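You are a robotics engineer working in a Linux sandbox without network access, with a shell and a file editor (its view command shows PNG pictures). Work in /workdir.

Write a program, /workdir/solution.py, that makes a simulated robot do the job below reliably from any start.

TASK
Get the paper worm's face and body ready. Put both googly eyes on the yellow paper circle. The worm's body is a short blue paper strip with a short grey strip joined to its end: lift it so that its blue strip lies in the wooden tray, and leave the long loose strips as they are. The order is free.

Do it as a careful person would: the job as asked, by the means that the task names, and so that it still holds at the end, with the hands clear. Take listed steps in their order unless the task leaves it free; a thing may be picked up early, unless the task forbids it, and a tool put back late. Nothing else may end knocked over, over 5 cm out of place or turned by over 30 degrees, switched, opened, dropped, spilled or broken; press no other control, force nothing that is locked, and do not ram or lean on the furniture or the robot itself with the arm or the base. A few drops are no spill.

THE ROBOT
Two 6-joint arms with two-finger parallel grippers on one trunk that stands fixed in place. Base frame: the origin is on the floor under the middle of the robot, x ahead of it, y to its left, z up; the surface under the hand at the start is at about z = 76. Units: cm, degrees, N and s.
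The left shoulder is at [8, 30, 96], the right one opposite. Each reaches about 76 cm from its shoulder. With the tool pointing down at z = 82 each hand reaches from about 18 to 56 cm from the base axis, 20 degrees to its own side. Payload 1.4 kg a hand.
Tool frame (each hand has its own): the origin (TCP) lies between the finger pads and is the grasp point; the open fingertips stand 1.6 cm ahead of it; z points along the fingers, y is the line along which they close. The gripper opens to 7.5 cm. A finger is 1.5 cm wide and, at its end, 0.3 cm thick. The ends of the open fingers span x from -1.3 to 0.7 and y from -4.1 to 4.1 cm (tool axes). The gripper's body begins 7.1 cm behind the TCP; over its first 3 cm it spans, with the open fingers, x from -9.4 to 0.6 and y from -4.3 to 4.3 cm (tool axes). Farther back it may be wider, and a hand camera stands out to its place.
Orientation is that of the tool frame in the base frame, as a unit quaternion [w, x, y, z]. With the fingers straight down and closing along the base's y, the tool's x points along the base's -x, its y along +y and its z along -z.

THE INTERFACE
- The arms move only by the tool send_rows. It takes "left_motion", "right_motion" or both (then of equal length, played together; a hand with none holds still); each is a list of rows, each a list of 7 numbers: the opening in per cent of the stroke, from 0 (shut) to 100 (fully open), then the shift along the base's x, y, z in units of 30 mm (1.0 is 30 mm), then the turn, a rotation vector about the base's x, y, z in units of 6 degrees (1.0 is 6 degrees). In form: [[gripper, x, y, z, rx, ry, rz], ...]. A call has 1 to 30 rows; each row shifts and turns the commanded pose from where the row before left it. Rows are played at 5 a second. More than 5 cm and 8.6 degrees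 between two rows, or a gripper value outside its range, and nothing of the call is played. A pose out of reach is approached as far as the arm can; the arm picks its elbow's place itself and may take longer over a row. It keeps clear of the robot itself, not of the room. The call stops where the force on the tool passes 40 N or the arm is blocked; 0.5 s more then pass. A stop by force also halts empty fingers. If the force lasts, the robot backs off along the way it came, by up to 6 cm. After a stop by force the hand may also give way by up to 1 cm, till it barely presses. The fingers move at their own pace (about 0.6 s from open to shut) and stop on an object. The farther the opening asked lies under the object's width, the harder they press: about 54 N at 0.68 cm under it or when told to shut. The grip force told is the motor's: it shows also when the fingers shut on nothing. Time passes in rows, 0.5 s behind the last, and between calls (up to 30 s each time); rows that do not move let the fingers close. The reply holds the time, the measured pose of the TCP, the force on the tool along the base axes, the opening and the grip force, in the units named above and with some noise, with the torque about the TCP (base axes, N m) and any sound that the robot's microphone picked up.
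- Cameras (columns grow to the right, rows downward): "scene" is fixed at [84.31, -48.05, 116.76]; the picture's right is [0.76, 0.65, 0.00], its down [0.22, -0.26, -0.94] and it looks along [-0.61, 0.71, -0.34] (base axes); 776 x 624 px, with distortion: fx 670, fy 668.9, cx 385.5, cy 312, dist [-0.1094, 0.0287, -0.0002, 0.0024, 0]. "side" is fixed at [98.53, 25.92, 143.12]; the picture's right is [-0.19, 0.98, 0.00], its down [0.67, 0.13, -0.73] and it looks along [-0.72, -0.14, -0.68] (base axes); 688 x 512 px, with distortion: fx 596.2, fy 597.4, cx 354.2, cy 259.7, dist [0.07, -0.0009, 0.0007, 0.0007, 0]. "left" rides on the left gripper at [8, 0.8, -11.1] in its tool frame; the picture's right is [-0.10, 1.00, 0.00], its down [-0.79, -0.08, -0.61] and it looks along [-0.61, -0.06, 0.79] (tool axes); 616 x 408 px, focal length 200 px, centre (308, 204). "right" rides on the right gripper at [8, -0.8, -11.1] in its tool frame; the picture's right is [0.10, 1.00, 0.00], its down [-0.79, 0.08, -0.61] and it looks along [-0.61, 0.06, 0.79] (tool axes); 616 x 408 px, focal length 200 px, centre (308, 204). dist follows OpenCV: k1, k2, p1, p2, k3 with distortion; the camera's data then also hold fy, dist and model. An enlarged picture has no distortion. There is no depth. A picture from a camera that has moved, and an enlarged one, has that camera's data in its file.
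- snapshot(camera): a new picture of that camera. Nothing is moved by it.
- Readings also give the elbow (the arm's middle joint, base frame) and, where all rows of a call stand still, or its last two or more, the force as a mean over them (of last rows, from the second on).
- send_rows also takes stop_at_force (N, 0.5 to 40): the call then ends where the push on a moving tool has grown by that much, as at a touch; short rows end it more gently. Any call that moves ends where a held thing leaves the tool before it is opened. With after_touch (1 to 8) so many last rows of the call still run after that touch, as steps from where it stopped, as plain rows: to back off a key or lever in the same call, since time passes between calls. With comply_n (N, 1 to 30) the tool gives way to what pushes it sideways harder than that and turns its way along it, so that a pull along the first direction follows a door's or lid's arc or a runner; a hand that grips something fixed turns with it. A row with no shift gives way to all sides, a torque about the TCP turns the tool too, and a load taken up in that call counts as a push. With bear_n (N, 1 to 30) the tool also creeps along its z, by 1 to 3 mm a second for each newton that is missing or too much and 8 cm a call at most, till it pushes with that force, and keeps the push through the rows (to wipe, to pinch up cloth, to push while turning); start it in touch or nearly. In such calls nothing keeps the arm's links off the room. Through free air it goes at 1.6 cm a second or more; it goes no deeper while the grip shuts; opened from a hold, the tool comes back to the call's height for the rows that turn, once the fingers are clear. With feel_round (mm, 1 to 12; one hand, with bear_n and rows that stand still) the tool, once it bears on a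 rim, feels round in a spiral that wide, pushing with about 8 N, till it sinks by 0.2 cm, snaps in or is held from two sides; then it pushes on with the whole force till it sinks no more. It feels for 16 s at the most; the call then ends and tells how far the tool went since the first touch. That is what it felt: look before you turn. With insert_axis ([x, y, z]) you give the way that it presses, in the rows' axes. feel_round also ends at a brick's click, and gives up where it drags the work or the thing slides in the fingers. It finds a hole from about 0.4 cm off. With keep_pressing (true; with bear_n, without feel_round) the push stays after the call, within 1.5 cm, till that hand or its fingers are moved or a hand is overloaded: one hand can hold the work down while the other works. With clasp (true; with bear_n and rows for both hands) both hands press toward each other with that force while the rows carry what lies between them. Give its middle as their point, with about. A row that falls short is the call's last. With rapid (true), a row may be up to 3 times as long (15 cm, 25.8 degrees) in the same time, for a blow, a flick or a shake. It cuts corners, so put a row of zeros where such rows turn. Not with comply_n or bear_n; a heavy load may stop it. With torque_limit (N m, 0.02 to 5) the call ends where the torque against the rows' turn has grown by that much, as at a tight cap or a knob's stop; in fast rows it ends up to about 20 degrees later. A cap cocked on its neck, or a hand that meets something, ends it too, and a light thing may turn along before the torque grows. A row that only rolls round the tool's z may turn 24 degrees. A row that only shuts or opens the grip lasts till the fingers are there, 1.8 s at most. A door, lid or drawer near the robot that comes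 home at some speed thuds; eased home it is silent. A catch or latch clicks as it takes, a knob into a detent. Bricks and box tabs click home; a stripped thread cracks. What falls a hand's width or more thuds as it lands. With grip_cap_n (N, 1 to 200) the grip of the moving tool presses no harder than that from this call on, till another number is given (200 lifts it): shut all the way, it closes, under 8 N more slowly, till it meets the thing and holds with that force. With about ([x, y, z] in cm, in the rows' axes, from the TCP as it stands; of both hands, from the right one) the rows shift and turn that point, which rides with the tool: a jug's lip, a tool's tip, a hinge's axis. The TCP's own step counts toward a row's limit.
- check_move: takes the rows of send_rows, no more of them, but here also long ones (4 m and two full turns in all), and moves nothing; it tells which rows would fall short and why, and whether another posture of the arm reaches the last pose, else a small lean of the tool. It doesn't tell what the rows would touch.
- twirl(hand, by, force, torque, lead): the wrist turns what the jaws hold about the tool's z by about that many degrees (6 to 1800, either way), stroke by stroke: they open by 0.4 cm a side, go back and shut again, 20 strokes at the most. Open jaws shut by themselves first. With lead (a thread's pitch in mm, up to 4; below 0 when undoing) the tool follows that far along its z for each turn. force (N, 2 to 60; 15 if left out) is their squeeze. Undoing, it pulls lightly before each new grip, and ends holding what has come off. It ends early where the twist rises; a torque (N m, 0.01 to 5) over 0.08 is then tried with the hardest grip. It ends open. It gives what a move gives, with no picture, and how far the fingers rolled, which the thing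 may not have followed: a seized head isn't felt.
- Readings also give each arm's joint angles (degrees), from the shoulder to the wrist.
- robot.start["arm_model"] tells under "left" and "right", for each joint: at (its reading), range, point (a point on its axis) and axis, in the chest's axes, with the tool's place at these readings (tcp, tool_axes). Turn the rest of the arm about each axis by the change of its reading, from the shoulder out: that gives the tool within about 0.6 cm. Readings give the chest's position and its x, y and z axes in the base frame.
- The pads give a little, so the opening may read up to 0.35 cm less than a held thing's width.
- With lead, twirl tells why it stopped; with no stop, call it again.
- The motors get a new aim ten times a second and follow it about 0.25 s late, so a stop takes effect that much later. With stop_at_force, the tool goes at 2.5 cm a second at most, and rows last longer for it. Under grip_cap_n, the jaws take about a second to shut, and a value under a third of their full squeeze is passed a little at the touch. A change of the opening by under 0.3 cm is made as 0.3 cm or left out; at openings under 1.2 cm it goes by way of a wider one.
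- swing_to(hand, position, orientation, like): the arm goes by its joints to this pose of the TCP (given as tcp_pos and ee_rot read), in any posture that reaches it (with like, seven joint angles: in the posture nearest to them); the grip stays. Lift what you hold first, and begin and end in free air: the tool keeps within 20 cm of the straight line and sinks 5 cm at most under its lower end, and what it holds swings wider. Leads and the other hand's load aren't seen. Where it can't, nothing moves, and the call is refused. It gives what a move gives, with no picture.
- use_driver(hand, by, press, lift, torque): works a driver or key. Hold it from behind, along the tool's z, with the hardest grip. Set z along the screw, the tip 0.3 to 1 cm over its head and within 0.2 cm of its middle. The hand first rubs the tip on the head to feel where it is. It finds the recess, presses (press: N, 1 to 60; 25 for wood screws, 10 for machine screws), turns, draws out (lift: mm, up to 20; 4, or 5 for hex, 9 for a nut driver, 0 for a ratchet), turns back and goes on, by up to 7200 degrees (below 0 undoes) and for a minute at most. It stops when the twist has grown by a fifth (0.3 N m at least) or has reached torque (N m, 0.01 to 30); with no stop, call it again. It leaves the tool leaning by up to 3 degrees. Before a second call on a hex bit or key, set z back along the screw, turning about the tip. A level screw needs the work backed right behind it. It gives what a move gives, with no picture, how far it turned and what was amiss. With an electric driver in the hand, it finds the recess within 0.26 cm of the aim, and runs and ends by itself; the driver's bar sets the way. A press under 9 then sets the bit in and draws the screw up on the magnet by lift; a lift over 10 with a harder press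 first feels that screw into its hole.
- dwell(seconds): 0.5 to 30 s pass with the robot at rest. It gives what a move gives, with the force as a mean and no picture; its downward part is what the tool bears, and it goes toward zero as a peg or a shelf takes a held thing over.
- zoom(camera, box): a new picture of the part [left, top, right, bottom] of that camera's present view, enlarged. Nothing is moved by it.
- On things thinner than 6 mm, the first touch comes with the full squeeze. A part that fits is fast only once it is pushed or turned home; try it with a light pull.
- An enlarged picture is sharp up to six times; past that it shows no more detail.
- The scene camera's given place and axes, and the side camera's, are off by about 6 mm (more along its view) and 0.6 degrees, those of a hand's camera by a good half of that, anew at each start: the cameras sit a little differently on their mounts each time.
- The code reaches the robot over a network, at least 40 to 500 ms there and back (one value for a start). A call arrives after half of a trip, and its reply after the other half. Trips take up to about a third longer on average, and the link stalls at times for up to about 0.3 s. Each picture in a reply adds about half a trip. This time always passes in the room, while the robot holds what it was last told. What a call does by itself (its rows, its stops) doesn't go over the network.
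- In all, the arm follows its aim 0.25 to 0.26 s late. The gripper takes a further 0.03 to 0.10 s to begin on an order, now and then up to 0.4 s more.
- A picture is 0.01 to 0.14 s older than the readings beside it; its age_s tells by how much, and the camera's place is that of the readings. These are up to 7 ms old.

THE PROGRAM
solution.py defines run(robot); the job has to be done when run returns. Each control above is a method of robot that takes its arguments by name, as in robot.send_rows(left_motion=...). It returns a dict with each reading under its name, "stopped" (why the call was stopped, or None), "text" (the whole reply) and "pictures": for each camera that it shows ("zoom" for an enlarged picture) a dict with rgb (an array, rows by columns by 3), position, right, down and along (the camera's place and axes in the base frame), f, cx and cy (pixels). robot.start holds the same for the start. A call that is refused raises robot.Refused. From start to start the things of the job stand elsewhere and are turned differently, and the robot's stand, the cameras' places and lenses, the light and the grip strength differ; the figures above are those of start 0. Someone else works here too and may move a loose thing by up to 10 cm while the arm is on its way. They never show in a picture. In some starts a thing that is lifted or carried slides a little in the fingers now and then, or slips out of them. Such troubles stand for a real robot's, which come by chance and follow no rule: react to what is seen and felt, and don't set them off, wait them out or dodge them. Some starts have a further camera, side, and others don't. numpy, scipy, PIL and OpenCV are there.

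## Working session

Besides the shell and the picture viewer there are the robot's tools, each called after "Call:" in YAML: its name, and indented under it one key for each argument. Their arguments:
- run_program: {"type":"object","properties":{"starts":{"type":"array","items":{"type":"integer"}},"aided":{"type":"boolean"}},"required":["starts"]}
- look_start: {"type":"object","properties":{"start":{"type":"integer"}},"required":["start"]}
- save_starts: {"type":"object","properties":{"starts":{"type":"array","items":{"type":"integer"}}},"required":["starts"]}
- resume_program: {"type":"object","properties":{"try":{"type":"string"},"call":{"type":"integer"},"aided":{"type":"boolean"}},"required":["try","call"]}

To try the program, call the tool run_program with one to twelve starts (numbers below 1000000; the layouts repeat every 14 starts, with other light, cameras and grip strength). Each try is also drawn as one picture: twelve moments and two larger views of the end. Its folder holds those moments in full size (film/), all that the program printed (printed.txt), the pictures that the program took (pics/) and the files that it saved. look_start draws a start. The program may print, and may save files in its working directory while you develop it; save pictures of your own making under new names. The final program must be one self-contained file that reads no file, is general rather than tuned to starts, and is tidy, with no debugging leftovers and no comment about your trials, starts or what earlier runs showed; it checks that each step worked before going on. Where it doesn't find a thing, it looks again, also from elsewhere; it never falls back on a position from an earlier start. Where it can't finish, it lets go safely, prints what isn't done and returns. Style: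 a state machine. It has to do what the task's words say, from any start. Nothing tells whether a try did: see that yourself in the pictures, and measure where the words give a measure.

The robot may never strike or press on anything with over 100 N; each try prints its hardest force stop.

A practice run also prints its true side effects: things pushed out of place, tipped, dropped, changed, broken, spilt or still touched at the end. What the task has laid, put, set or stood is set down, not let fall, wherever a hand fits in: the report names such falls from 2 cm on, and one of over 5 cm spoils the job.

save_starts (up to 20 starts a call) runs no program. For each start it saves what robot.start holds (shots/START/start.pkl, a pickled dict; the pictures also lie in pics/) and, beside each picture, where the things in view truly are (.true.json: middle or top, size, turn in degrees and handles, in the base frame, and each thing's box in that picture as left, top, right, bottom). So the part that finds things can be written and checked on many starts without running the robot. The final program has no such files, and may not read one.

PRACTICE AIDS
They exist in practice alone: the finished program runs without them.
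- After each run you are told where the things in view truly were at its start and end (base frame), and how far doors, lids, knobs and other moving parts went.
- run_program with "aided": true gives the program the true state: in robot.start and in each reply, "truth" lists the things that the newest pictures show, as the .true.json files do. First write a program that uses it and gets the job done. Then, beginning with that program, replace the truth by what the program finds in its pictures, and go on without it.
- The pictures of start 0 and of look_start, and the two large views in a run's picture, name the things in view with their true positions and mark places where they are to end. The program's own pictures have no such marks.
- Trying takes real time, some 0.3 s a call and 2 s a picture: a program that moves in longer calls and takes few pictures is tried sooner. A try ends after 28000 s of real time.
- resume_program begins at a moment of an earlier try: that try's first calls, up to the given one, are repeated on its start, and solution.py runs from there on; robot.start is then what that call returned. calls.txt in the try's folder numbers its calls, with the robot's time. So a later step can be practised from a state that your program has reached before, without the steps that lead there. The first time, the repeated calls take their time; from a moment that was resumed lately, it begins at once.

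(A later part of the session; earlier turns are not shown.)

```bash
cd /workdir && cat dev2.py && wc -l src/*.py && cat src/a_head.py src/b_vision.py
```

```text
# ================= development wrapper
import time as _time, pickle as _pickle
np.set_printoptions(precision=2,suppress=True,linewidth=200)
class Spy:
    def __init__(s,r): s.r=r;s.start=r.start;s.Refused=r.Refused;s.last=r.start;s.truth=r.start.get('truth',[]);s.n=0;s.log=[]
    def __getattr__(s,n):
        def f(**k):
            s.last=getattr(s.r,n)(**k);s.n+=1
            if n in('snapshot','zoom'): s.truth=s.last.get('truth',[])
            s.log.append((n,k,{a:b for a,b in s.last.items() if a!='pictures'}))
            return s.last
        return f
def tr(robot,name): return [t for t in robot.truth if t['name']==name and 'centre' in t]
def zoomat(robot,cam,P,w):
    v=View(robot.start['pictures'][cam]);u=v.project(P);W,H=v.size
    w=w*v.f/np.linalg.norm(np.array(P)-v.position)
    b=[int(np.clip(u[0]-w,0,W-10)),int(np.clip(u[1]-w*.75,0,H-10)),int(np.clip(u[0]+w,10,W)),int(np.clip(u[1]+w*.75,10,H))]
    return robot.zoom(camera=cam,box=b)
def wrapm(cls,name,after):
    f=getattr(cls,name)
    def g(self,*a,**k):
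        r=f(self,*a,**k);after(self,r,*a,**k);return r
    g.__name__=name;setattr(cls,name,g)
def run(robot):
    robot=Spy(robot)
    def T(): return '%3d %5.1f'%(robot.n,robot.last['t'])
    def looked(S,v,camera):
        o=f'{T()}   look {camera} {sorted(v.confirmed)}'
        t=tr(robot,'wooden tray');b=tr(robot,'folded paper strip');c=tr(robot,'paper circle')
        if t and b and job.task=='body':
            TP=np.array([*t[0]['centre'][:2],t[0]['yaw']]);b=min(b,key=lambda x:np.linalg.norm(np.array(x['centre'][:2])-TP[:2]));k=np.array(b['own_corners'])
            o+=f" strip {np.c_[to_local(k,TP),k[:,2]].round(1).tolist()} z{b['centre'][2]} {b['lies_open']}"
        if c and job.task=='eyes':
            o+=f" eyes {[(np.array(e['centre'])-c[0]['centre']).round(1).tolist() for e in tr(robot,'googly eye')]} C err {S.circle-c[0]['centre'][:2]}"
        print(o)
    wrapm(Scene,'look',looked)
    wrapm(Scene,'note_eyes',lambda S,r,v:job.task=='eyes' and print('            eyes seen',[e-S.circle for e in r]))
    wrapm(Scene,'note_body',lambda S,r,v:r and print('            body seen',r.pose,'in tray',to_local(r.pose,S.tray),round(wrap(r.pose[2]-S.tray[2])),'joint z %.1f'%r.heights[-1],'over %.2f'%(beyond_tray(r.edge,S.tray).max()+.5)))
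    wrapm(Strip,'followed',lambda b,r,v:print('            followed',r and (to_local(r.pose,b.pose),round(r.pose[2]-b.pose[2],1))))
    wrapm(Arm,'touch_down',lambda a,r,p,A:print(T(),'  touch',a.side,'dz %.2f'%r,'xy',(a.pose()[0]-p)[:2],'at',p))
    wrapm(Arm,'set_opening',lambda a,r,o,**k:print(T(),'  opening',o,'->',a.width,robot.last[a.side+'_grasp_force']))
    wrapm(Pinch,'plan_lay',lambda p,r,b,t:print('            lay',p.arm.side,p.side,p.turn,'goal',r,'slant',round(wrap(r[2]-t[2],180))))
    for n in 'inspect_body pinch_body lay_body slide_body inspect_face grasp_eye place_eye recover finish search'.split():
        def mk(f,n):
            def g(self,*a): print(T(),n.upper(),*a);return f(self,*a)
            g.__name__=n;return g
        setattr(Job,n,mk(getattr(Job,n),n))
    job=Job(robot)
    try:
        if 'HOOK' in globals(): HOOK(robot,job)
        job.run()
        if 'side' in robot.start['pictures']: zoomat(robot,'side',at_height((job.scene.tray[:2]+job.scene.circle)/2,76),24)
    finally:
        _pickle.dump({'log':robot.log,'start':{k:v for k,v in robot.start.items() if k!='pictures'}},open('log.pkl','wb'))
        print('cpu %.0f'%_time.process_time(),'done',job.done,dict(job.tries));print(' '*1500+'.')
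   90 src/a_head.py
  359 src/b_vision.py
   66 src/c_estimate.py
  202 src/d_arm.py
  128 src/e_map.py
  198 src/f_plan.py
  349 src/g_job.py
 1392 total
"""Puts the paper worm's body into the tray and both googly eyes on the yellow circle.

Lengths are in cm, and all places are in the robot's base frame.
"""
import collections
import itertools

import cv2
import numpy as np
from scipy.optimize import least_squares
from scipy.spatial.transform import Rotation

TABLE_Z = 76.0
CIRCLE_RADIUS = 2.7
EYE_RADIUS = 0.75
EYE_HEIGHT = 0.4
TRAY_HALF = np.array([10.0, 7.0])
TRAY_WALL = 0.5
TRAY_RIM_Z = TABLE_Z + 2.5
TRAY_FLOOR_Z = TABLE_Z + 0.5
STRIP_HALF = np.array([9.25, 1.38])
PLATFORM_FRONT_X = 16.3
PLATFORM_TOP_Z = 85.7
FINGER_REACH = 1.6
TRAVEL_Z = TABLE_Z + 9.0
EYE_OPENING = 3.4
STRIP_OPENING = 2.2
GRIP_FORCE = 10.0
PAPER_WIDTH = 0.07
GREY_ANGLE = 75.0
UP = np.array([0.0, 0.0, 1.0])


# ---------------------------------------------------------------- geometry

def at_height(xy, z):
    xy = np.asarray(xy, float)[..., :2]
    return np.concatenate([xy, np.broadcast_to(z, xy.shape[:-1])[..., None]], axis=-1)


def direction(degrees):
    return np.array([np.cos(np.radians(degrees)), np.sin(np.radians(degrees))])


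def heading_of(vector):
    return float(np.degrees(np.arctan2(vector[1], vector[0])))


def wrap(degrees, period=360.0):
    return (degrees + period / 2) % period - period / 2


def turn_matrix(rotation_vector):
    return cv2.Rodrigues(np.asarray(rotation_vector, float))[0]


def turn_between(start, end):
    return Rotation.from_matrix(end @ start.T).as_rotvec()


def to_local(points, pose):
    """Points on the table as seen from a pose (x, y, heading)."""
    offset = np.asarray(points, float)[..., :2] - pose[:2]
    return np.stack([offset @ direction(pose[2]), offset @ direction(pose[2] + 90)], axis=-1)


def to_table(points, pose):
    points = np.asarray(points, float)
    return (np.asarray(pose[:2]) + points[..., :1] * direction(pose[2])
            + points[..., 1:2] * direction(pose[2] + 90))


def hand_axes(heading=0.0, lean=0.0, roll=0.0):
    """Tool axes: fingers down, rolled about themselves, then leant out toward the heading."""
    turn = Rotation.from_euler("ZYZ", [heading, -lean, roll], degrees=True)
    return turn.as_matrix() @ np.diag([-1.0, 1.0, -1.0])



def beyond_tray(points, tray):
    """How far points lie outside the tray's outer outline; below 0 inside it."""
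    return (np.abs(to_local(points, tray)) - TRAY_HALF).max(axis=-1)


def surface_height(points, tray):
    return np.where(beyond_tray(points, tray) < 0, TRAY_FLOOR_Z, TABLE_Z)


def ring(centre, radius):
    return at_height([centre[:2] + radius * direction(angle) for angle in range(0, 360, 45)], TABLE_Z)

# ---------------------------------------------------------------- pictures

def grow(mask, pixels):
    kernel = cv2.getStructuringElement(cv2.MORPH_ELLIPSE, (2 * pixels + 1,) * 2)
    return cv2.dilate(mask.astype(np.uint8), kernel) > 0


def tidy(mask):
    kernel = np.ones((3, 3), np.uint8)
    return cv2.morphologyEx(mask.astype(np.uint8), cv2.MORPH_OPEN, kernel) > 0


def blobs(mask, least_pixels):
    """The connected parts of a mask, largest first."""
    count, labels, stats, _ = cv2.connectedComponentsWithStats(mask.astype(np.uint8))
    for index in sorted(range(1, count), key=lambda i: -stats[i, cv2.CC_STAT_AREA])[:60]:
        if stats[index, cv2.CC_STAT_AREA] >= least_pixels:
            yield labels == index


def pixels_of(mask):
    return np.argwhere(mask)[:, ::-1].astype(float)


def thin_out(points, most):
    return points[np.linspace(0, len(points) - 1, min(most, len(points))).astype(int)]


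def outline(blob, beside=None):
    """Points on a blob's outer edge, off the picture's frame and next to the mask `beside`."""
    contours, _ = cv2.findContours(blob.astype(np.uint8), cv2.RETR_EXTERNAL, cv2.CHAIN_APPROX_NONE)
    points = max(contours, key=len)[:, 0].astype(float)
    tangent = np.roll(points, -2, axis=0) - np.roll(points, 2, axis=0)
    outward = tangent[:, ::-1] * [-1, 1] / (np.linalg.norm(tangent, axis=1, keepdims=True) + 1e-9)
    size = np.array(blob.shape[::-1])
    keep = np.all((points > 2) & (points < size - 3), axis=1)
    if beside is not None:
        for distance in (3, 5):
            probe = np.clip(np.round(points + distance * outward), 0, size - 1).astype(int)
            keep &= beside[probe[:, 1], probe[:, 0]]
    return (points + 0.45 * outward)[keep]


def camera_axes(picture):
    axes = np.array([picture["right"], picture["down"], picture["along"]], float).T
    return Rotation.from_matrix(axes).as_matrix()


class View:
    """A picture without distortion, its colour classes and the camera's place."""

    def __init__(self, picture):
        self.f = float(picture["f"])
        self.centre = np.array([picture["cx"], picture["cy"]], float) - 0.5
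        self.position = np.array(picture["position"], float)
        self.axes = camera_axes(picture)
        rgb = np.ascontiguousarray(picture["rgb"])
        if picture.get("dist") is not None:
            ideal = np.array([[self.f, 0, self.centre[0]], [0, self.f, self.centre[1]], [0, 0, 1]])
            real = ideal.copy()
            real[1, 1] = picture.get("fy", self.f)
            rgb = cv2.undistort(rgb, real, np.array(picture["dist"], float), None, ideal)
        self.size = np.array(rgb.shape[1::-1])
        self.confirmed = set()
        self.classify(cv2.GaussianBlur(rgb.astype(np.float32), (0, 0), 0.7) + 1)

    def classify(self, rgb):
        """Balances the colours on the pink table top, then sorts the pixels."""
        red, green, blue = np.moveaxis(rgb, 2, 0)
        pink = (red > 90) & (red < 250) & (green < 0.74 * red) & (green - blue < 0.16 * red) \
            & (blue < 0.76 * red) & (green > 0.45 * red)
        self.table_level = 180.0
        if pink.mean() > 0.05:
            self.table_level = float(np.median(red[pink]))
            green = green * np.clip(0.62 / np.median((green / red)[pink]), 0.9, 1.1)
            blue = blue * np.clip(0.56 / np.median((blue / red)[pink]), 0.85, 1.15)
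        self.light = (red + green + blue) / (3 * self.table_level)
        self.paleness = blue / red
        warmth = (green - blue) / red
        hue = (green - blue) / np.maximum(red - blue, 1)
        self.blue = (blue > red + 0.2 * self.table_level) & (blue > 1.45 * red) & (green > red)
        self.yellow = (warmth > 0.4) & (hue > 0.62) & (hue < 1.1) & (self.light > 0.15)
        self.wood = (hue > 0.33) & (hue < 0.72) & (blue < 0.66 * red) & (warmth > 0.14) \
            & (warmth < 0.52) & (self.light > 0.07)
        self.table = (hue < 0.33) & (green < 0.8 * red) & (blue < 0.85 * red) & (self.light > 0.24)
        self.grey = (green > 0.72 * red) & (blue > 0.8 * red) & ~self.blue

    def project(self, points):
        local = (np.asarray(points, float) - self.position) @ self.axes
        return self.centre + self.f * local[..., :2] / np.maximum(local[..., 2:], 0.1)

    def rays(self, pixels):
        """Directions in the camera's own axes."""
        return at_height((np.asarray(pixels, float) - self.centre) / self.f, 1.0)

    def ground(self, pixels, z=TABLE_Z):
        return meet_level(self.position, self.rays(pixels) @ self.axes.T, z)

    def contains(self, points, margin=3):
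        pixels = self.project(points)
        return np.all((pixels > margin) & (pixels < self.size - 1 - margin), axis=-1)

    def sample(self, mask, points):
        pixels = np.clip(np.round(self.project(points)), 0, self.size - 1).astype(int)
        return mask[pixels[..., 1], pixels[..., 0]] & self.contains(points, 0)


def meet_level(origin, rays, z):
    reach = (z - origin[2]) / np.minimum(rays[..., 2], -1e-3)
    return origin[:2] + reach[..., None] * rays[..., :2]


def in_work_area(xy):
    return (xy[..., 0] > 8) & (xy[..., 0] < 95) & (np.abs(xy[..., 1] - 8) < 58)


class Sighting:
    """A thing in one view: where it stands, and the picture points that show it."""

    def __init__(self, pose, pixels, whole):
        self.pose = np.array(pose, float)
        self.pixels = pixels
        self.whole = whole


def fit_ring(points):
    middle = points.mean(axis=0)
    offset = points - middle
    a, b, c = np.linalg.lstsq(at_height(2 * offset, 1.0), (offset ** 2).sum(axis=1), rcond=None)[0]
    start = [*(middle + [a, b]), np.sqrt(max(c + a * a + b * b, 1e-6))]
    fit = least_squares(lambda p: np.linalg.norm(points - p[:2], axis=1) - p[2], start,
                        loss="soft_l1", f_scale=0.1)
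    return fit.x[:2], fit.x[2], float(np.median(np.abs(fit.fun)))


def find_circle(view):
    for blob in blobs(tidy(view.yellow), 40):
        edge = thin_out(outline(blob, view.table), 60)
        if len(edge) < 14:
            continue
        points = view.ground(edge)
        if not in_work_area(points).all():
            continue
        centre, radius, misfit = fit_ring(points)
        sectors = {int(heading_of(p - centre) // 30) for p in points}
        if 0.72 < radius / CIRCLE_RADIUS < 1.35 and misfit < 0.09 * radius and len(sectors) >= 7:
            return Sighting(centre, edge, len(sectors) >= 8)
    return None


def find_eyes(view, tray):
    """Small pale discs with a dark pupil, lying on the table or the circle."""
    ground = view.table | view.yellow | view.wood | view.blue
    found = []
    pale = (view.paleness > 0.74) & (view.light > 0.3) & ~view.blue
    dark = view.light < 0.42 * cv2.medianBlur(np.uint8(np.clip(view.light, 0, 2) * 120), 41) / 120
    for blob in blobs(pale | (dark & ~view.blue), 14):
        points = pixels_of(blob)
        if len(points) > 40000 or not in_work_area(view.ground(points.mean(axis=0))):
            continue
        hull = cv2.convexHull(points.astype(np.int32))
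        disc = cv2.fillConvexPoly(np.zeros(blob.shape, np.uint8), hull, 1) > 0
        edge = outline(disc)
        if len(edge) < 10:
            continue
        height = surface_height(view.ground(points.mean(axis=0)), tray) + 0.1
        centre, radius, misfit = fit_ring(view.ground(thin_out(edge, 40), height))
        if not (0.62 < radius / EYE_RADIUS < 1.4 and misfit < 0.2 * radius):
            continue
        around = grow(disc, 4) & ~grow(disc, 2)
        darkest, brightest = np.percentile(view.light[disc], [4, 92])
        if ground[around].mean() > 0.7 and darkest < 0.6 * brightest and pale[disc].mean() > 0.3:
            found.append(centre)
    return found


def tray_corners(pose, inset=0.0):
    return to_table(np.array([[1, 1], [-1, 1], [-1, -1], [1, -1]]) * (TRAY_HALF - inset), pose)


def tray_misfit(pose, origin, rays):
    """How far each ray passes outside the tray's silhouette, as an angle."""
    corners = tray_corners(pose, 0.08)
    low = at_height(corners, TABLE_Z + 0.08) - origin
    high = at_height(corners, TRAY_RIM_Z - 0.08) - origin
    box = np.concatenate([low, high])
    starts = np.concatenate([low, high, low])
    ends = np.concatenate([np.roll(low, 1, axis=0), np.roll(high, 1, axis=0), high])
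    normals = np.cross(starts, ends)
    normals /= np.linalg.norm(normals, axis=1, keepdims=True)
    normals *= -np.sign(normals @ box.mean(axis=0))[:, None]
    on_silhouette = (normals @ box.T).max(axis=1) < 1e-6
    if not on_silhouette.any():
        return np.ones(len(rays))
    return (rays @ normals[on_silhouette].T).max(axis=1) / np.linalg.norm(rays, axis=1)


def find_tray(view):
    for blob in itertools.islice(blobs(tidy(view.wood), 500), 5):
        inside = view.ground(thin_out(pixels_of(blob), 500), TABLE_Z + 1.5)
        edge = thin_out(outline(blob, view.table), 120)
        if in_work_area(inside).mean() < 0.95 or len(edge) < 40:
            continue
        if view.table[grow(blob, 6) & ~grow(blob, 3)].mean() < 0.4:
            continue
        if not 110 < cv2.contourArea(cv2.convexHull(inside.astype(np.float32))) < 900:
            continue
        rays = view.rays(edge) @ view.axes.T
        inner = view.rays(thin_out(pixels_of(blob), 40)) @ view.axes.T
        distance = np.linalg.norm(at_height(inside.mean(axis=0), TABLE_Z) - view.position)

        def misfit(pose):
            spill = np.maximum(tray_misfit(pose, view.position, inner), 0)
            return distance * np.r_[tray_misfit(pose, view.position, rays), spill]

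        middle = cv2.minAreaRect(inside.astype(np.float32))[0]
        fit = min((least_squares(misfit, [*middle, heading], loss="soft_l1", f_scale=0.3,
                                 x_scale=[1, 1, 5], max_nfev=25) for heading in (0, 45, 90, 135)),
                  key=lambda result: result.cost)
        if np.median(np.abs(fit.fun[:len(edge)])) < 1.3:
            rim = view.ground(edge, TABLE_Z + 1.5)
            corners_seen = sum(np.linalg.norm(rim - corner, axis=1).min() < 3.0
                               for corner in tray_corners(fit.x))
            return Sighting(fit.x, edge, corners_seen >= 3)
    return None


class Strip:
    """The body's blue strip, heading from its free end to the end joined to the grey strip."""

    KNOTS = np.linspace(-1, 1, 13) * STRIP_HALF[0]
    ARCH = np.interp(KNOTS, [-6.0, 4.0, STRIP_HALF[0]], [0.03, 0.75, 0.55])
    JOINT_SHARE = np.interp(KNOTS, [-3.0, STRIP_HALF[0]], [0.0, 1.0])

    def __init__(self, pose, heights):
        self.pose = np.array(pose, float)
        self.heights = heights
        self.edge = None

    @classmethod
    def resting(cls, pose, tray):
        """The strip as it would lie in this pose: on the table, in the tray or over its rim."""
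        inside = beyond_tray(to_table(np.outer(cls.KNOTS, [1, 0]), pose), tray) < 0
        heights = np.where(inside, TRAY_FLOOR_Z + 0.03 + 1.5 * cls.JOINT_SHARE, TABLE_Z + cls.ARCH)
        for crossing in (cls.KNOTS[1:] + cls.KNOTS[:-1])[inside[1:] != inside[:-1]] / 2:
            heights = np.maximum(heights, TRAY_RIM_Z - 0.2 * abs(cls.KNOTS - crossing))
        return cls(pose, heights)

    @property
    def on_table(self):
        return self.heights.max() < TABLE_Z + 1.0

    def points(self, along, across):
        along, across = np.broadcast_arrays(along, across)
        return at_height(to_table(np.stack([along, across], axis=-1), self.pose),
                         np.interp(along, self.KNOTS, self.heights))

    def surroundings(self, margin):
        length, width = STRIP_HALF + margin
        return self.points(np.linspace(-length, length, 15)[:, None], [-width, width]).reshape(-1, 3)

    def cast(self, view, pixels):
        """The places on the strip's surface that these picture points show."""
        places = view.ground(pixels, self.heights.mean())
        for _ in range(2):
            heights = np.interp(to_local(places, self.pose)[:, 0], self.KNOTS, self.heights)
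            places = view.ground(pixels, heights)
        return places

    def misfit(self, view, pixels):
        return (np.abs(to_local(self.cast(view, pixels), self.pose)) - STRIP_HALF).max(axis=1)

    def fitted(self, view, blob):
        """This strip moved onto a blue blob; what the blob doesn't show stays as it is."""
        ground = view.table if self.on_table else view.table | view.wood
        edge = thin_out(outline(blob, ground), 150)
        whole_edge = thin_out(outline(blob), 100)
        if len(edge) < 25:
            return None

        def changed(change):
            return Strip([*to_table(change[:2], self.pose), self.pose[2] + change[2]],
                         self.heights + (0.0 if self.on_table else change[3]) * self.JOINT_SHARE)

        def misfit(change):
            strip = changed(change)
            return np.r_[strip.misfit(view, edge), np.maximum(strip.misfit(view, whole_edge), 0),
                         change * [0.7, 0.2, 0.1, 0.5]]

        fit = least_squares(misfit, np.zeros(4), loss="soft_l1", f_scale=0.25, x_scale=[1, 1, 5, 1])
        strip = changed(fit.x)
        strip.edge = strip.cast(view, whole_edge)
        spill = np.percentile(strip.misfit(view, whole_edge), 95)
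        bare = view.sample(view.table, strip.points(np.linspace(-8, 8, 17), 0.0)).mean()
        if np.median(np.abs(fit.fun[:len(edge)])) > 0.35 or spill > 1.2 or bare > 0.15:
            return None
        return strip

    def followed(self, view):
        """This strip as a view shows it near its last place, if only in part."""
        middle = self.points(np.linspace(-9, 9, 37)[:, None], [-1.2, 0.0, 1.2])
        blob = max(blobs(tidy(view.blue), 120), key=lambda b: view.sample(b, middle).sum(),
                   default=None)
        if blob is None or view.sample(blob, middle).mean() < 0.12:
            return None
        return self.fitted(view, blob)


def find_body(view, tray):
    """The short blue strip: it is told from the loose ones by its length and the grey strip."""
    for blob in itertools.islice(blobs(tidy(view.blue), 120), 6):
        pixels = thin_out(pixels_of(blob), 2000)
        over_tray = np.mean(beyond_tray(view.ground(pixels, TRAY_RIM_Z), tray) < 0)
        points = view.ground(pixels, TABLE_Z + 0.3 + min(0.8, 3 * over_tray))
        if not in_work_area(points).all():
            continue
        corners = cv2.boxPoints(cv2.minAreaRect(points.astype(np.float32))).astype(float)
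        long_side, short_side = sorted([corners[1] - corners[0], corners[2] - corners[1]],
                                       key=np.linalg.norm, reverse=True)
        length, width = np.linalg.norm(long_side), np.linalg.norm(short_side)
        if not (0.8 < length / (2 * STRIP_HALF[0]) < 1.25 and 1.5 < width < 6.0):
            continue
        options = [Strip.resting([*corners.mean(axis=0), heading_of(sign * long_side)], tray)
                   for sign in (1, -1)]
        beside_end = np.linspace(-2.0, 0.0, 5)[:, None] + length / 2, np.linspace(2.5, 7, 8)
        grey = [view.sample(view.grey, strip.points(*beside_end)).mean() for strip in options]
        if abs(grey[0] - grey[1]) > 0.3:
            strip = options[int(np.argmax(grey))].fitted(view, blob)
            if strip is not None:
                return strip
    return None


def fingertip_points(opening):
    """The corners of the two fingertips that face the hand's camera, in the tool frame."""
    return np.array([[0.6, side * (opening / 2 + 0.22), 1.6] for side in (-1, 1)])


def find_fingertips(view, expected_pixels, reach):
    """The topmost points of the two dark fingers, where they stand out against what is behind."""
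    tips = []
    for column, row in expected_pixels:
        left, top = int(column - reach), int(row - reach)
        window = view.light[max(top, 0):top + 3 * reach, max(left, 0):left + 2 * reach]
        if window.shape != (3 * reach, 2 * reach):
            return None
        finger, behind = np.percentile(window, 5), np.percentile(window[:reach // 2], 20)
        if behind < 2 * finger:
            return None
        window = cv2.resize(window, None, fx=4, fy=4, interpolation=cv2.INTER_LINEAR)
        dark = next(blobs(window < 0.55 * finger + 0.45 * behind, 100), None)
        if dark is None or dark[0].any() or not dark[-1].any():
            return None
        points = pixels_of(dark)
        cap = points[points[:, 1] <= points[:, 1].min() + 0.6 * reach]
        tips.append((np.array([cap[:, 0].mean(), points[:, 1].min()]) - 1.5) / 4 + [left, top])
    return np.array(tips)
```

```bash
cd /workdir && cat src/c_estimate.py src/d_arm.py src/e_map.py
```

```text
# ---------------------------------------------------------------- estimation

class Estimate:
    """An iterated Kalman filter over named parts: arm errors, camera errors and places."""

    def __init__(self):
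        self.slots = {}
        self.mean = np.zeros(0)
        self.spread = np.zeros((0, 0))

    def __contains__(self, name):
        return name in self.slots

    def __getitem__(self, name):
        return self.mean[self.slots[name]].copy()

    def set(self, name, value, sigma):
        """Starts a part anew, with no ties to the others."""
        count = len(sigma)
        if name not in self.slots:
            self.slots[name] = len(self.mean) + np.arange(count)
            self.mean = np.pad(self.mean, (0, count))
            self.spread = np.pad(self.spread, (0, count))
        self.fade(name, 0.0, sigma)
        self.mean[self.slots[name]] = value

    def fade(self, name, kept, sigma):
        """Lets a part drift back toward zero, with the given uncertainty."""
        slot = self.slots[name]
        self.mean[slot] *= kept
        self.spread[slot] *= kept
        self.spread[:, slot] *= kept
        self.blur(name, np.sqrt(1 - kept ** 2) * np.array(sigma))

    def blur(self, name, sigma):
        slot = self.slots[name]
        self.spread[slot, slot] += np.square(sigma)

    def update(self, names, misfit, gate=np.inf):
        """Takes in a measurement, unless that would move the parts by over `gate` sigmas."""
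        index = np.concatenate([self.slots[name] for name in names])
        cuts = np.cumsum([len(self.slots[name]) for name in names])[:-1]
        prior, spread = self.mean[index], self.spread[np.ix_(index, index)]

        def evaluate(values):
            return misfit(dict(zip(names, np.split(values, cuts))))

        values = prior
        for iteration in range(6):
            residual = evaluate(values)
            slopes = np.array([evaluate(values + step) - residual
                               for step in 1e-3 * np.eye(len(index))]).T / 1e-3
            weight = 1 / np.sqrt(1 + np.square(residual / (1.0 if iteration > 1 else 30.0)))
            residual, slopes = weight * residual, weight[:, None] * slopes
            gain = np.linalg.solve(slopes @ spread @ slopes.T + np.eye(len(residual)), slopes).T
            pull = gain @ (slopes @ (values - prior) - residual)
            values = prior + spread @ pull
        if pull @ spread @ pull > gate ** 2 or np.median(np.abs(evaluate(values))) > 1.5:
            return False
        ties = self.spread[:, index]
        self.mean = self.mean + ties @ pull
        self.spread = self.spread - ties @ gain @ slopes @ ties.T
        self.spread = (self.spread + self.spread.T) / 2
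        return True


# ---------------------------------------------------------------- arms

class Setback(Exception):
    """A step didn't work; the job goes back to looking."""


class Arm:
    """One arm: where its hand truly is, and moves that make up for the joints' friction."""

    OFFSET_SIGMA = [1.0, 1.0, 1.0, 3.0, 3.0, 4.5]
    FLEX_SIGMA = [0.15, 0.2, 0.2, 0.35, 0.35, 0.35]
    FRICTION = np.array([0.3, 0.6, 0.45, 0.3, 0.3, 0.45])
    SAG = np.array([0.0, -0.2, 0.0, 0.5, 0.0, 0.0])

    def __init__(self, robot, side, estimate):
        self.robot, self.side, self.estimate = robot, side, estimate
        model = robot.start["arm_model"][side]
        chest = np.array(robot.start["chest position"])
        chest_axes = np.array(robot.start["chest axes"])
        self.used = [index for index, axis in enumerate(model["axis"]) if any(axis)]
        self.rest_joints = np.array(model["at"])[self.used]
        self.limits = np.array(model["range"])[self.used].T
        self.joint_points = np.array(model["point"])[self.used] @ chest_axes + chest
        self.joint_axes = np.array(model["axis"])[self.used] @ chest_axes
        self.rest_tcp = np.array(model["tcp"]) @ chest_axes + chest
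        self.rest_axes = Rotation.from_matrix((model["tool_axes"] @ chest_axes).T).as_matrix()
        self.base = self.joint_points[0, :2]

        self.read(robot.start)
        self.opening = self.width
        self.command = self.joints.copy()
        self.lag = np.array([self.SAG - self.FRICTION, self.SAG + self.FRICTION])
        self.flex_joints = self.joints.copy()
        as_read, axes_as_read = self.forward(self.joints)[:2]
        camera = robot.start["pictures"][side]
        self.camera_position = (camera["position"] - as_read) @ axes_as_read
        self.camera_axes = axes_as_read.T @ camera_axes(camera)

        self.parts = [f"{side} offsets", f"{side} flex", f"{side} base"]
        for name, sigma in zip(self.parts, [self.OFFSET_SIGMA, self.FLEX_SIGMA, [2.0] * 3]):
            estimate.set(name, 0.0, sigma)
        estimate.update(self.parts, lambda values: (self.pose(values)[0] - as_read) / 0.7)

    def read(self, reply):
        w, x, y, z = reply[f"{self.side}_ee_rot"]
        self.joints = self.inverse(np.array(reply[f"{self.side}_tcp_pos"]),
                                   Rotation.from_quat([x, y, z, w]).as_matrix(),
                                   np.array(reply[f"{self.side}_joint angles"])[self.used])[0]
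        self.width = float(reply[f"{self.side}_gripper_width"])

    def forward(self, joints):
        """The tool's place and axes for these joint angles, and how they change with them."""
        turn, shift, points, axes = np.eye(3), np.zeros(3), [], []
        angles = np.radians(joints - self.rest_joints)
        for point, axis, angle in zip(self.joint_points, self.joint_axes, angles):
            points.append(turn @ point + shift)
            axes.append(turn @ axis)
            turn = turn @ turn_matrix(axis * angle)
            shift = points[-1] - turn @ point
        position = turn @ self.rest_tcp + shift
        return position, turn @ self.rest_axes, np.array(points), np.array(axes)

    def inverse(self, position, axes, joints):
        """Joint angles for a pose, and by how much they miss it."""
        for _ in range(25):
            now, now_axes, points, joint_axes = self.forward(joints)
            error = np.r_[position - now, 20 * turn_between(now_axes, axes)]
            if np.linalg.norm(error) < 0.004:
                break
            slopes = np.hstack([np.cross(joint_axes, now - points), 20 * joint_axes]).T
            step = np.degrees(np.linalg.solve(slopes.T @ slopes + 0.5 * np.eye(6), slopes.T @ error))
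            joints = np.clip(joints + step / max(1.0, np.abs(step).max() / 20), *self.limits)
        return joints, float(np.linalg.norm(error))

    def pose(self, values=None, joints=None):
        """Where the tool truly is: its readings, corrected by the estimated errors."""
        offsets, flex, base = [(values or self.estimate)[name] for name in self.parts]
        position, axes = self.forward((self.joints if joints is None else joints) + offsets + flex)[:2]
        return position + base, axes

    def joints_for(self, position, axes, near):
        offsets, flex, base = [self.estimate[name] for name in self.parts]
        joints, miss = self.inverse(position - base, axes, near + offsets + flex)
        return joints - offsets - flex, miss

    def posture_for(self, position, axes):
        near = self.rest_joints.copy()
        swing = heading_of(position[:2] - self.base) - heading_of(self.rest_tcp[:2] - self.base)
        near[0] += wrap(swing) * self.joint_axes[0, 2]
        return self.joints_for(position, axes, near)

    def reaches(self, position, axes):
        joints, miss = self.posture_for(position, axes)
        return miss < 0.05 and np.all((joints > self.limits[0] + 5) & (joints < self.limits[1] - 5))

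    def loosen(self):
        """What was learnt of the arm's flex holds only near the posture it was learnt in."""
        travel = np.linalg.norm(self.joints - self.flex_joints)
        self.estimate.fade(self.parts[1], np.exp(-0.03 - travel / 60), self.FLEX_SIGMA)
        self.flex_joints = self.joints.copy()

    def play(self, commands, **options):
        """Sends a series of joint commands as rows."""
        rows, last = [], self.forward(self.command)
        for command in commands:
            pose = self.forward(command)
            shift, turn = pose[0] - last[0], np.degrees(turn_between(last[1], pose[1]))
            count = int(1 + max(np.linalg.norm(shift) / 4.8, np.linalg.norm(turn) / 8.3))
            rows += [[self.opening / 0.075, *(shift / 3 / count), *(turn / 6 / count)]] * count
            last = pose
        self.command = commands[-1]
        for first in range(0, len(rows), 30):
            motion = np.array(rows[first:first + 30])
            motion[:, 0] = np.clip(motion[:, 0], 0, 100)
            reply = self.robot.send_rows(**{f"{self.side}_motion": motion.tolist()}, **options)
            self.read(reply)
            trouble = reply["stopped"] or next((key for key in reply if "approached" in key), None)
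            if trouble:
                self.command = self.joints.copy()
                raise Setback(f"the {self.side} arm stopped: {trouble}")

    def move(self, position, axes=None, pace=3.0, press=None):
        """A straight move at `pace` cm a row, aimed `press` cm too low where it is in touch.

        Through free air it also learns how far the joints lag behind their commands.
        """
        start, start_axes = self.pose()
        axes = start_axes if axes is None else axes
        swing = np.linalg.norm(turn_between(start_axes, axes))
        first = self.joints
        last = (self.posture_for(position, axes) if swing > 0.5
                else self.joints_for(position, axes, first))[0]
        count = int(np.ceil(max(np.linalg.norm(position - start), 25 * swing) / pace + 1e-6))
        shares = np.arange(1, count + 1) / count
        if count > 2:
            shares = np.r_[0.4, np.arange(1.2, count - 1), count - 1, count - 0.3, count] / count
        joints, lag, commands = first, self.command - first, []
        sunk, way = -(press or 0.0) * UP, np.zeros(6)
        for share in shares:
            between = first + share * (last - first)
            turned = (self.pose(joints=between)[1] if swing > 0.5
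                      else turn_matrix(share * turn_between(start_axes, axes)) @ start_axes)
            goal = self.joints_for(start + share * (position - start) + sunk, turned, between)[0]
            stride = (goal - joints) / 0.08
            lag = lag + (np.where(stride > 0, *self.lag[::-1]) - lag) * np.minimum(abs(stride), 1)
            way = np.clip(way + stride, -1, 1)
            joints = goal
            commands.append(np.clip(goal + lag, self.limits[0] + 0.2, self.limits[1] - 0.2))
        self.play(commands + commands[-1:])
        if press is None:
            error = np.clip(joints - self.joints, -1, 1) * (abs(way) > 0.9)
            self.lag += error * np.where([way < 0, way > 0], 0.8, 0.4)

    def settle(self, position, axes, within=0.12, pace=3.0):
        for _ in range(5):
            self.move(position, axes, pace)
            if np.linalg.norm(self.pose()[0] - position) < within:
                break

    def touch_down(self, position, axes):
        """Lowers the hand till it rests, then eases off. Gives its height over `position`."""
        self.settle(position + 0.8 * UP, axes)
        for depth in (0.6, 1.1, 1.6):
            self.move(position - depth * UP, axes, pace=0.35, press=0.0)
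            resting = self.pose()[0]
            if resting[2] > position[2] - depth + 0.35:
                self.move(resting + 0.05 * UP, axes, press=0.0)
                return self.pose()[0][2] - position[2]
        raise Setback("the hand met nothing where the surface should be")

    def drag(self, position, axes):
        """Slides the hand, pressing lightly, to a pose at the height where it rests."""
        start, start_axes = self.pose()
        self.move(start, start_axes, press=0.5)
        aim = at_height(position, start[2])
        for _ in range(3):
            self.move(aim, axes, pace=0.6, press=0.5)
            short = (position - self.pose()[0]) * [1, 1, 0]
            if not 0.15 < np.linalg.norm(short) < 1.5:
                break
            aim = aim + 0.8 * short

    def learn_height(self, height):
        self.estimate.update(self.parts, lambda values: (self.pose(values)[0][2:] - height) / 0.1)

    def rise(self, height, pace=3.0):
        position = self.pose()[0]
        if position[2] < height - 0.5:
            self.move(at_height(position, height), pace=pace)

    def travel(self, position, axes):
        """Goes to a pose by way of the travel height."""
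        self.rise(TRAVEL_Z)
        self.move(at_height(position, max(position[2], TRAVEL_Z)), axes)
        if position[2] < TRAVEL_Z:
            self.move(position, axes, pace=2.0)

    def set_opening(self, opening, **options):
        self.opening = opening
        self.play([self.command] * 5, **options)


# ---------------------------------------------------------------- the table as seen

class Scene:
    """Keeps the places of the things, and calibrates cameras and arms on the tray and circle."""

    def __init__(self, robot):
        self.robot = robot
        self.estimate = Estimate()
        self.arms = {side: Arm(robot, side, self.estimate) for side in ("left", "right")}
        self.fixed_cameras = [name for name in ("side", "scene") if name in robot.start["pictures"]]
        for camera in self.fixed_cameras:
            self.estimate.set(camera, 0.0, [0.6] * 3 + [0.6, 0.6, 1.0])
        for camera in self.arms:
            self.estimate.set(camera, 0.0, [0.35] * 3 + [0.25, 0.25, 0.4])
        self.eyes = []
        self.body = None

    @property
    def tray(self):
        return self.estimate["tray"] if "tray" in self.estimate else None

    @property
    def circle(self):
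        return self.estimate["circle"] if "circle" in self.estimate else None

    def look(self, camera):
        reply = self.robot.snapshot(camera=camera)
        return self.take_in(camera, reply["pictures"][camera])

    def take_in(self, camera, picture):
        """Makes a view of a picture, learns from it, and gives it its corrected place."""
        view = View(picture)
        arm = self.arms.get(camera)
        parts = [camera] + (arm.parts if arm else [])
        tool, tool_axes = arm.forward(arm.joints)[:2] if arm else (np.zeros(3), np.eye(3))
        mount, mount_axes = (view.position - tool) @ tool_axes, tool_axes.T @ view.axes

        def mounted(values):
            return (mount + mount_axes @ values[camera][3:],
                    mount_axes @ turn_matrix(np.radians(values[camera][:3])))

        def place(values):
            position, axes = mounted(values)
            if arm is None:
                return position, axes
            hand, hand_turn = arm.pose(values)
            return hand + hand_turn @ position, hand_turn @ axes

        if arm:
            arm.loosen()
            self.learn_from_fingertips(camera, view, mounted)
        for learn in (self.learn_from_tray, self.learn_from_circle):
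            view.position, view.axes = place(self.estimate)
            learn(view, parts, place)
        view.position, view.axes = place(self.estimate)
        return view

    def learn_from_fingertips(self, camera, view, mounted):
        arm = self.arms[camera]
        if arm.width < 2.0:
            return
        points = fingertip_points(arm.width)

        def expected(values):
            view.position, view.axes = mounted(values)
            return view.project(points)

        tips = find_fingertips(view, expected(self.estimate), 12)
        if tips is not None:
            self.estimate.update([camera], lambda values: (expected(values) - tips).ravel() / 1.2, 4)

    def learn_from_tray(self, view, parts, place):
        tray = find_tray(view)
        if tray is None:
            return
        rays = view.rays(tray.pixels)
        sigma = max(0.1 / np.linalg.norm(at_height(tray.pose, TABLE_Z) - view.position), 1.2 / view.f)

        def misfit(values):
            position, axes = place(values)
            return tray_misfit(values["tray"], position, rays @ axes.T) / (2 * sigma)

        if self.learn_place("tray", tray, np.array([5.0, 5.0, 20.0]), parts, misfit):
            view.confirmed.add("tray")

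    def learn_from_circle(self, view, parts, place):
        circle = find_circle(view)
        if circle is None:
            return
        rays = view.rays(circle.pixels)
        offset = at_height(circle.pose, TABLE_Z) - view.position
        sigma = max(0.05, (offset @ offset) / abs(offset[2]) / view.f)

        def misfit(values):
            position, axes = place(values)
            points = meet_level(position, rays @ axes.T, TABLE_Z + 0.03)
            return (np.linalg.norm(points - values["circle"], axis=1) - CIRCLE_RADIUS) / (2 * sigma)

        if self.learn_place("circle", circle, np.array([5.0, 5.0]), parts, misfit):
            view.confirmed.add("circle")

    def learn_place(self, name, sighting, sigma, parts, misfit):
        """A thing that is clearly not where it was has been moved, and is placed anew."""
        if name in self.estimate:
            self.estimate.blur(name, sigma / 200)
            if self.estimate.update(parts + [name], misfit, gate=5.5):
                return True
        if not sighting.whole:
            return False
        self.estimate.set(name, sighting.pose, sigma)
        return self.estimate.update(parts + [name], misfit)

    def note_eyes(self, view):
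        """Keeps the eyes seen now, and those known before unless their place shows empty."""
        seen = find_eyes(view, self.tray)
        bare = view.table | view.yellow
        kept = [eye for eye in self.eyes
                if all(np.linalg.norm(eye - other) > 1.3 for other in seen)
                and view.sample(bare, np.vstack([ring(eye, 0.3), ring(eye, 0.7)])).mean() < 0.9]
        self.eyes = (seen + kept)[:2]
        return seen

    def note_body(self, view):
        body = find_body(view, self.tray)
        self.body = body or self.body
        return body
```

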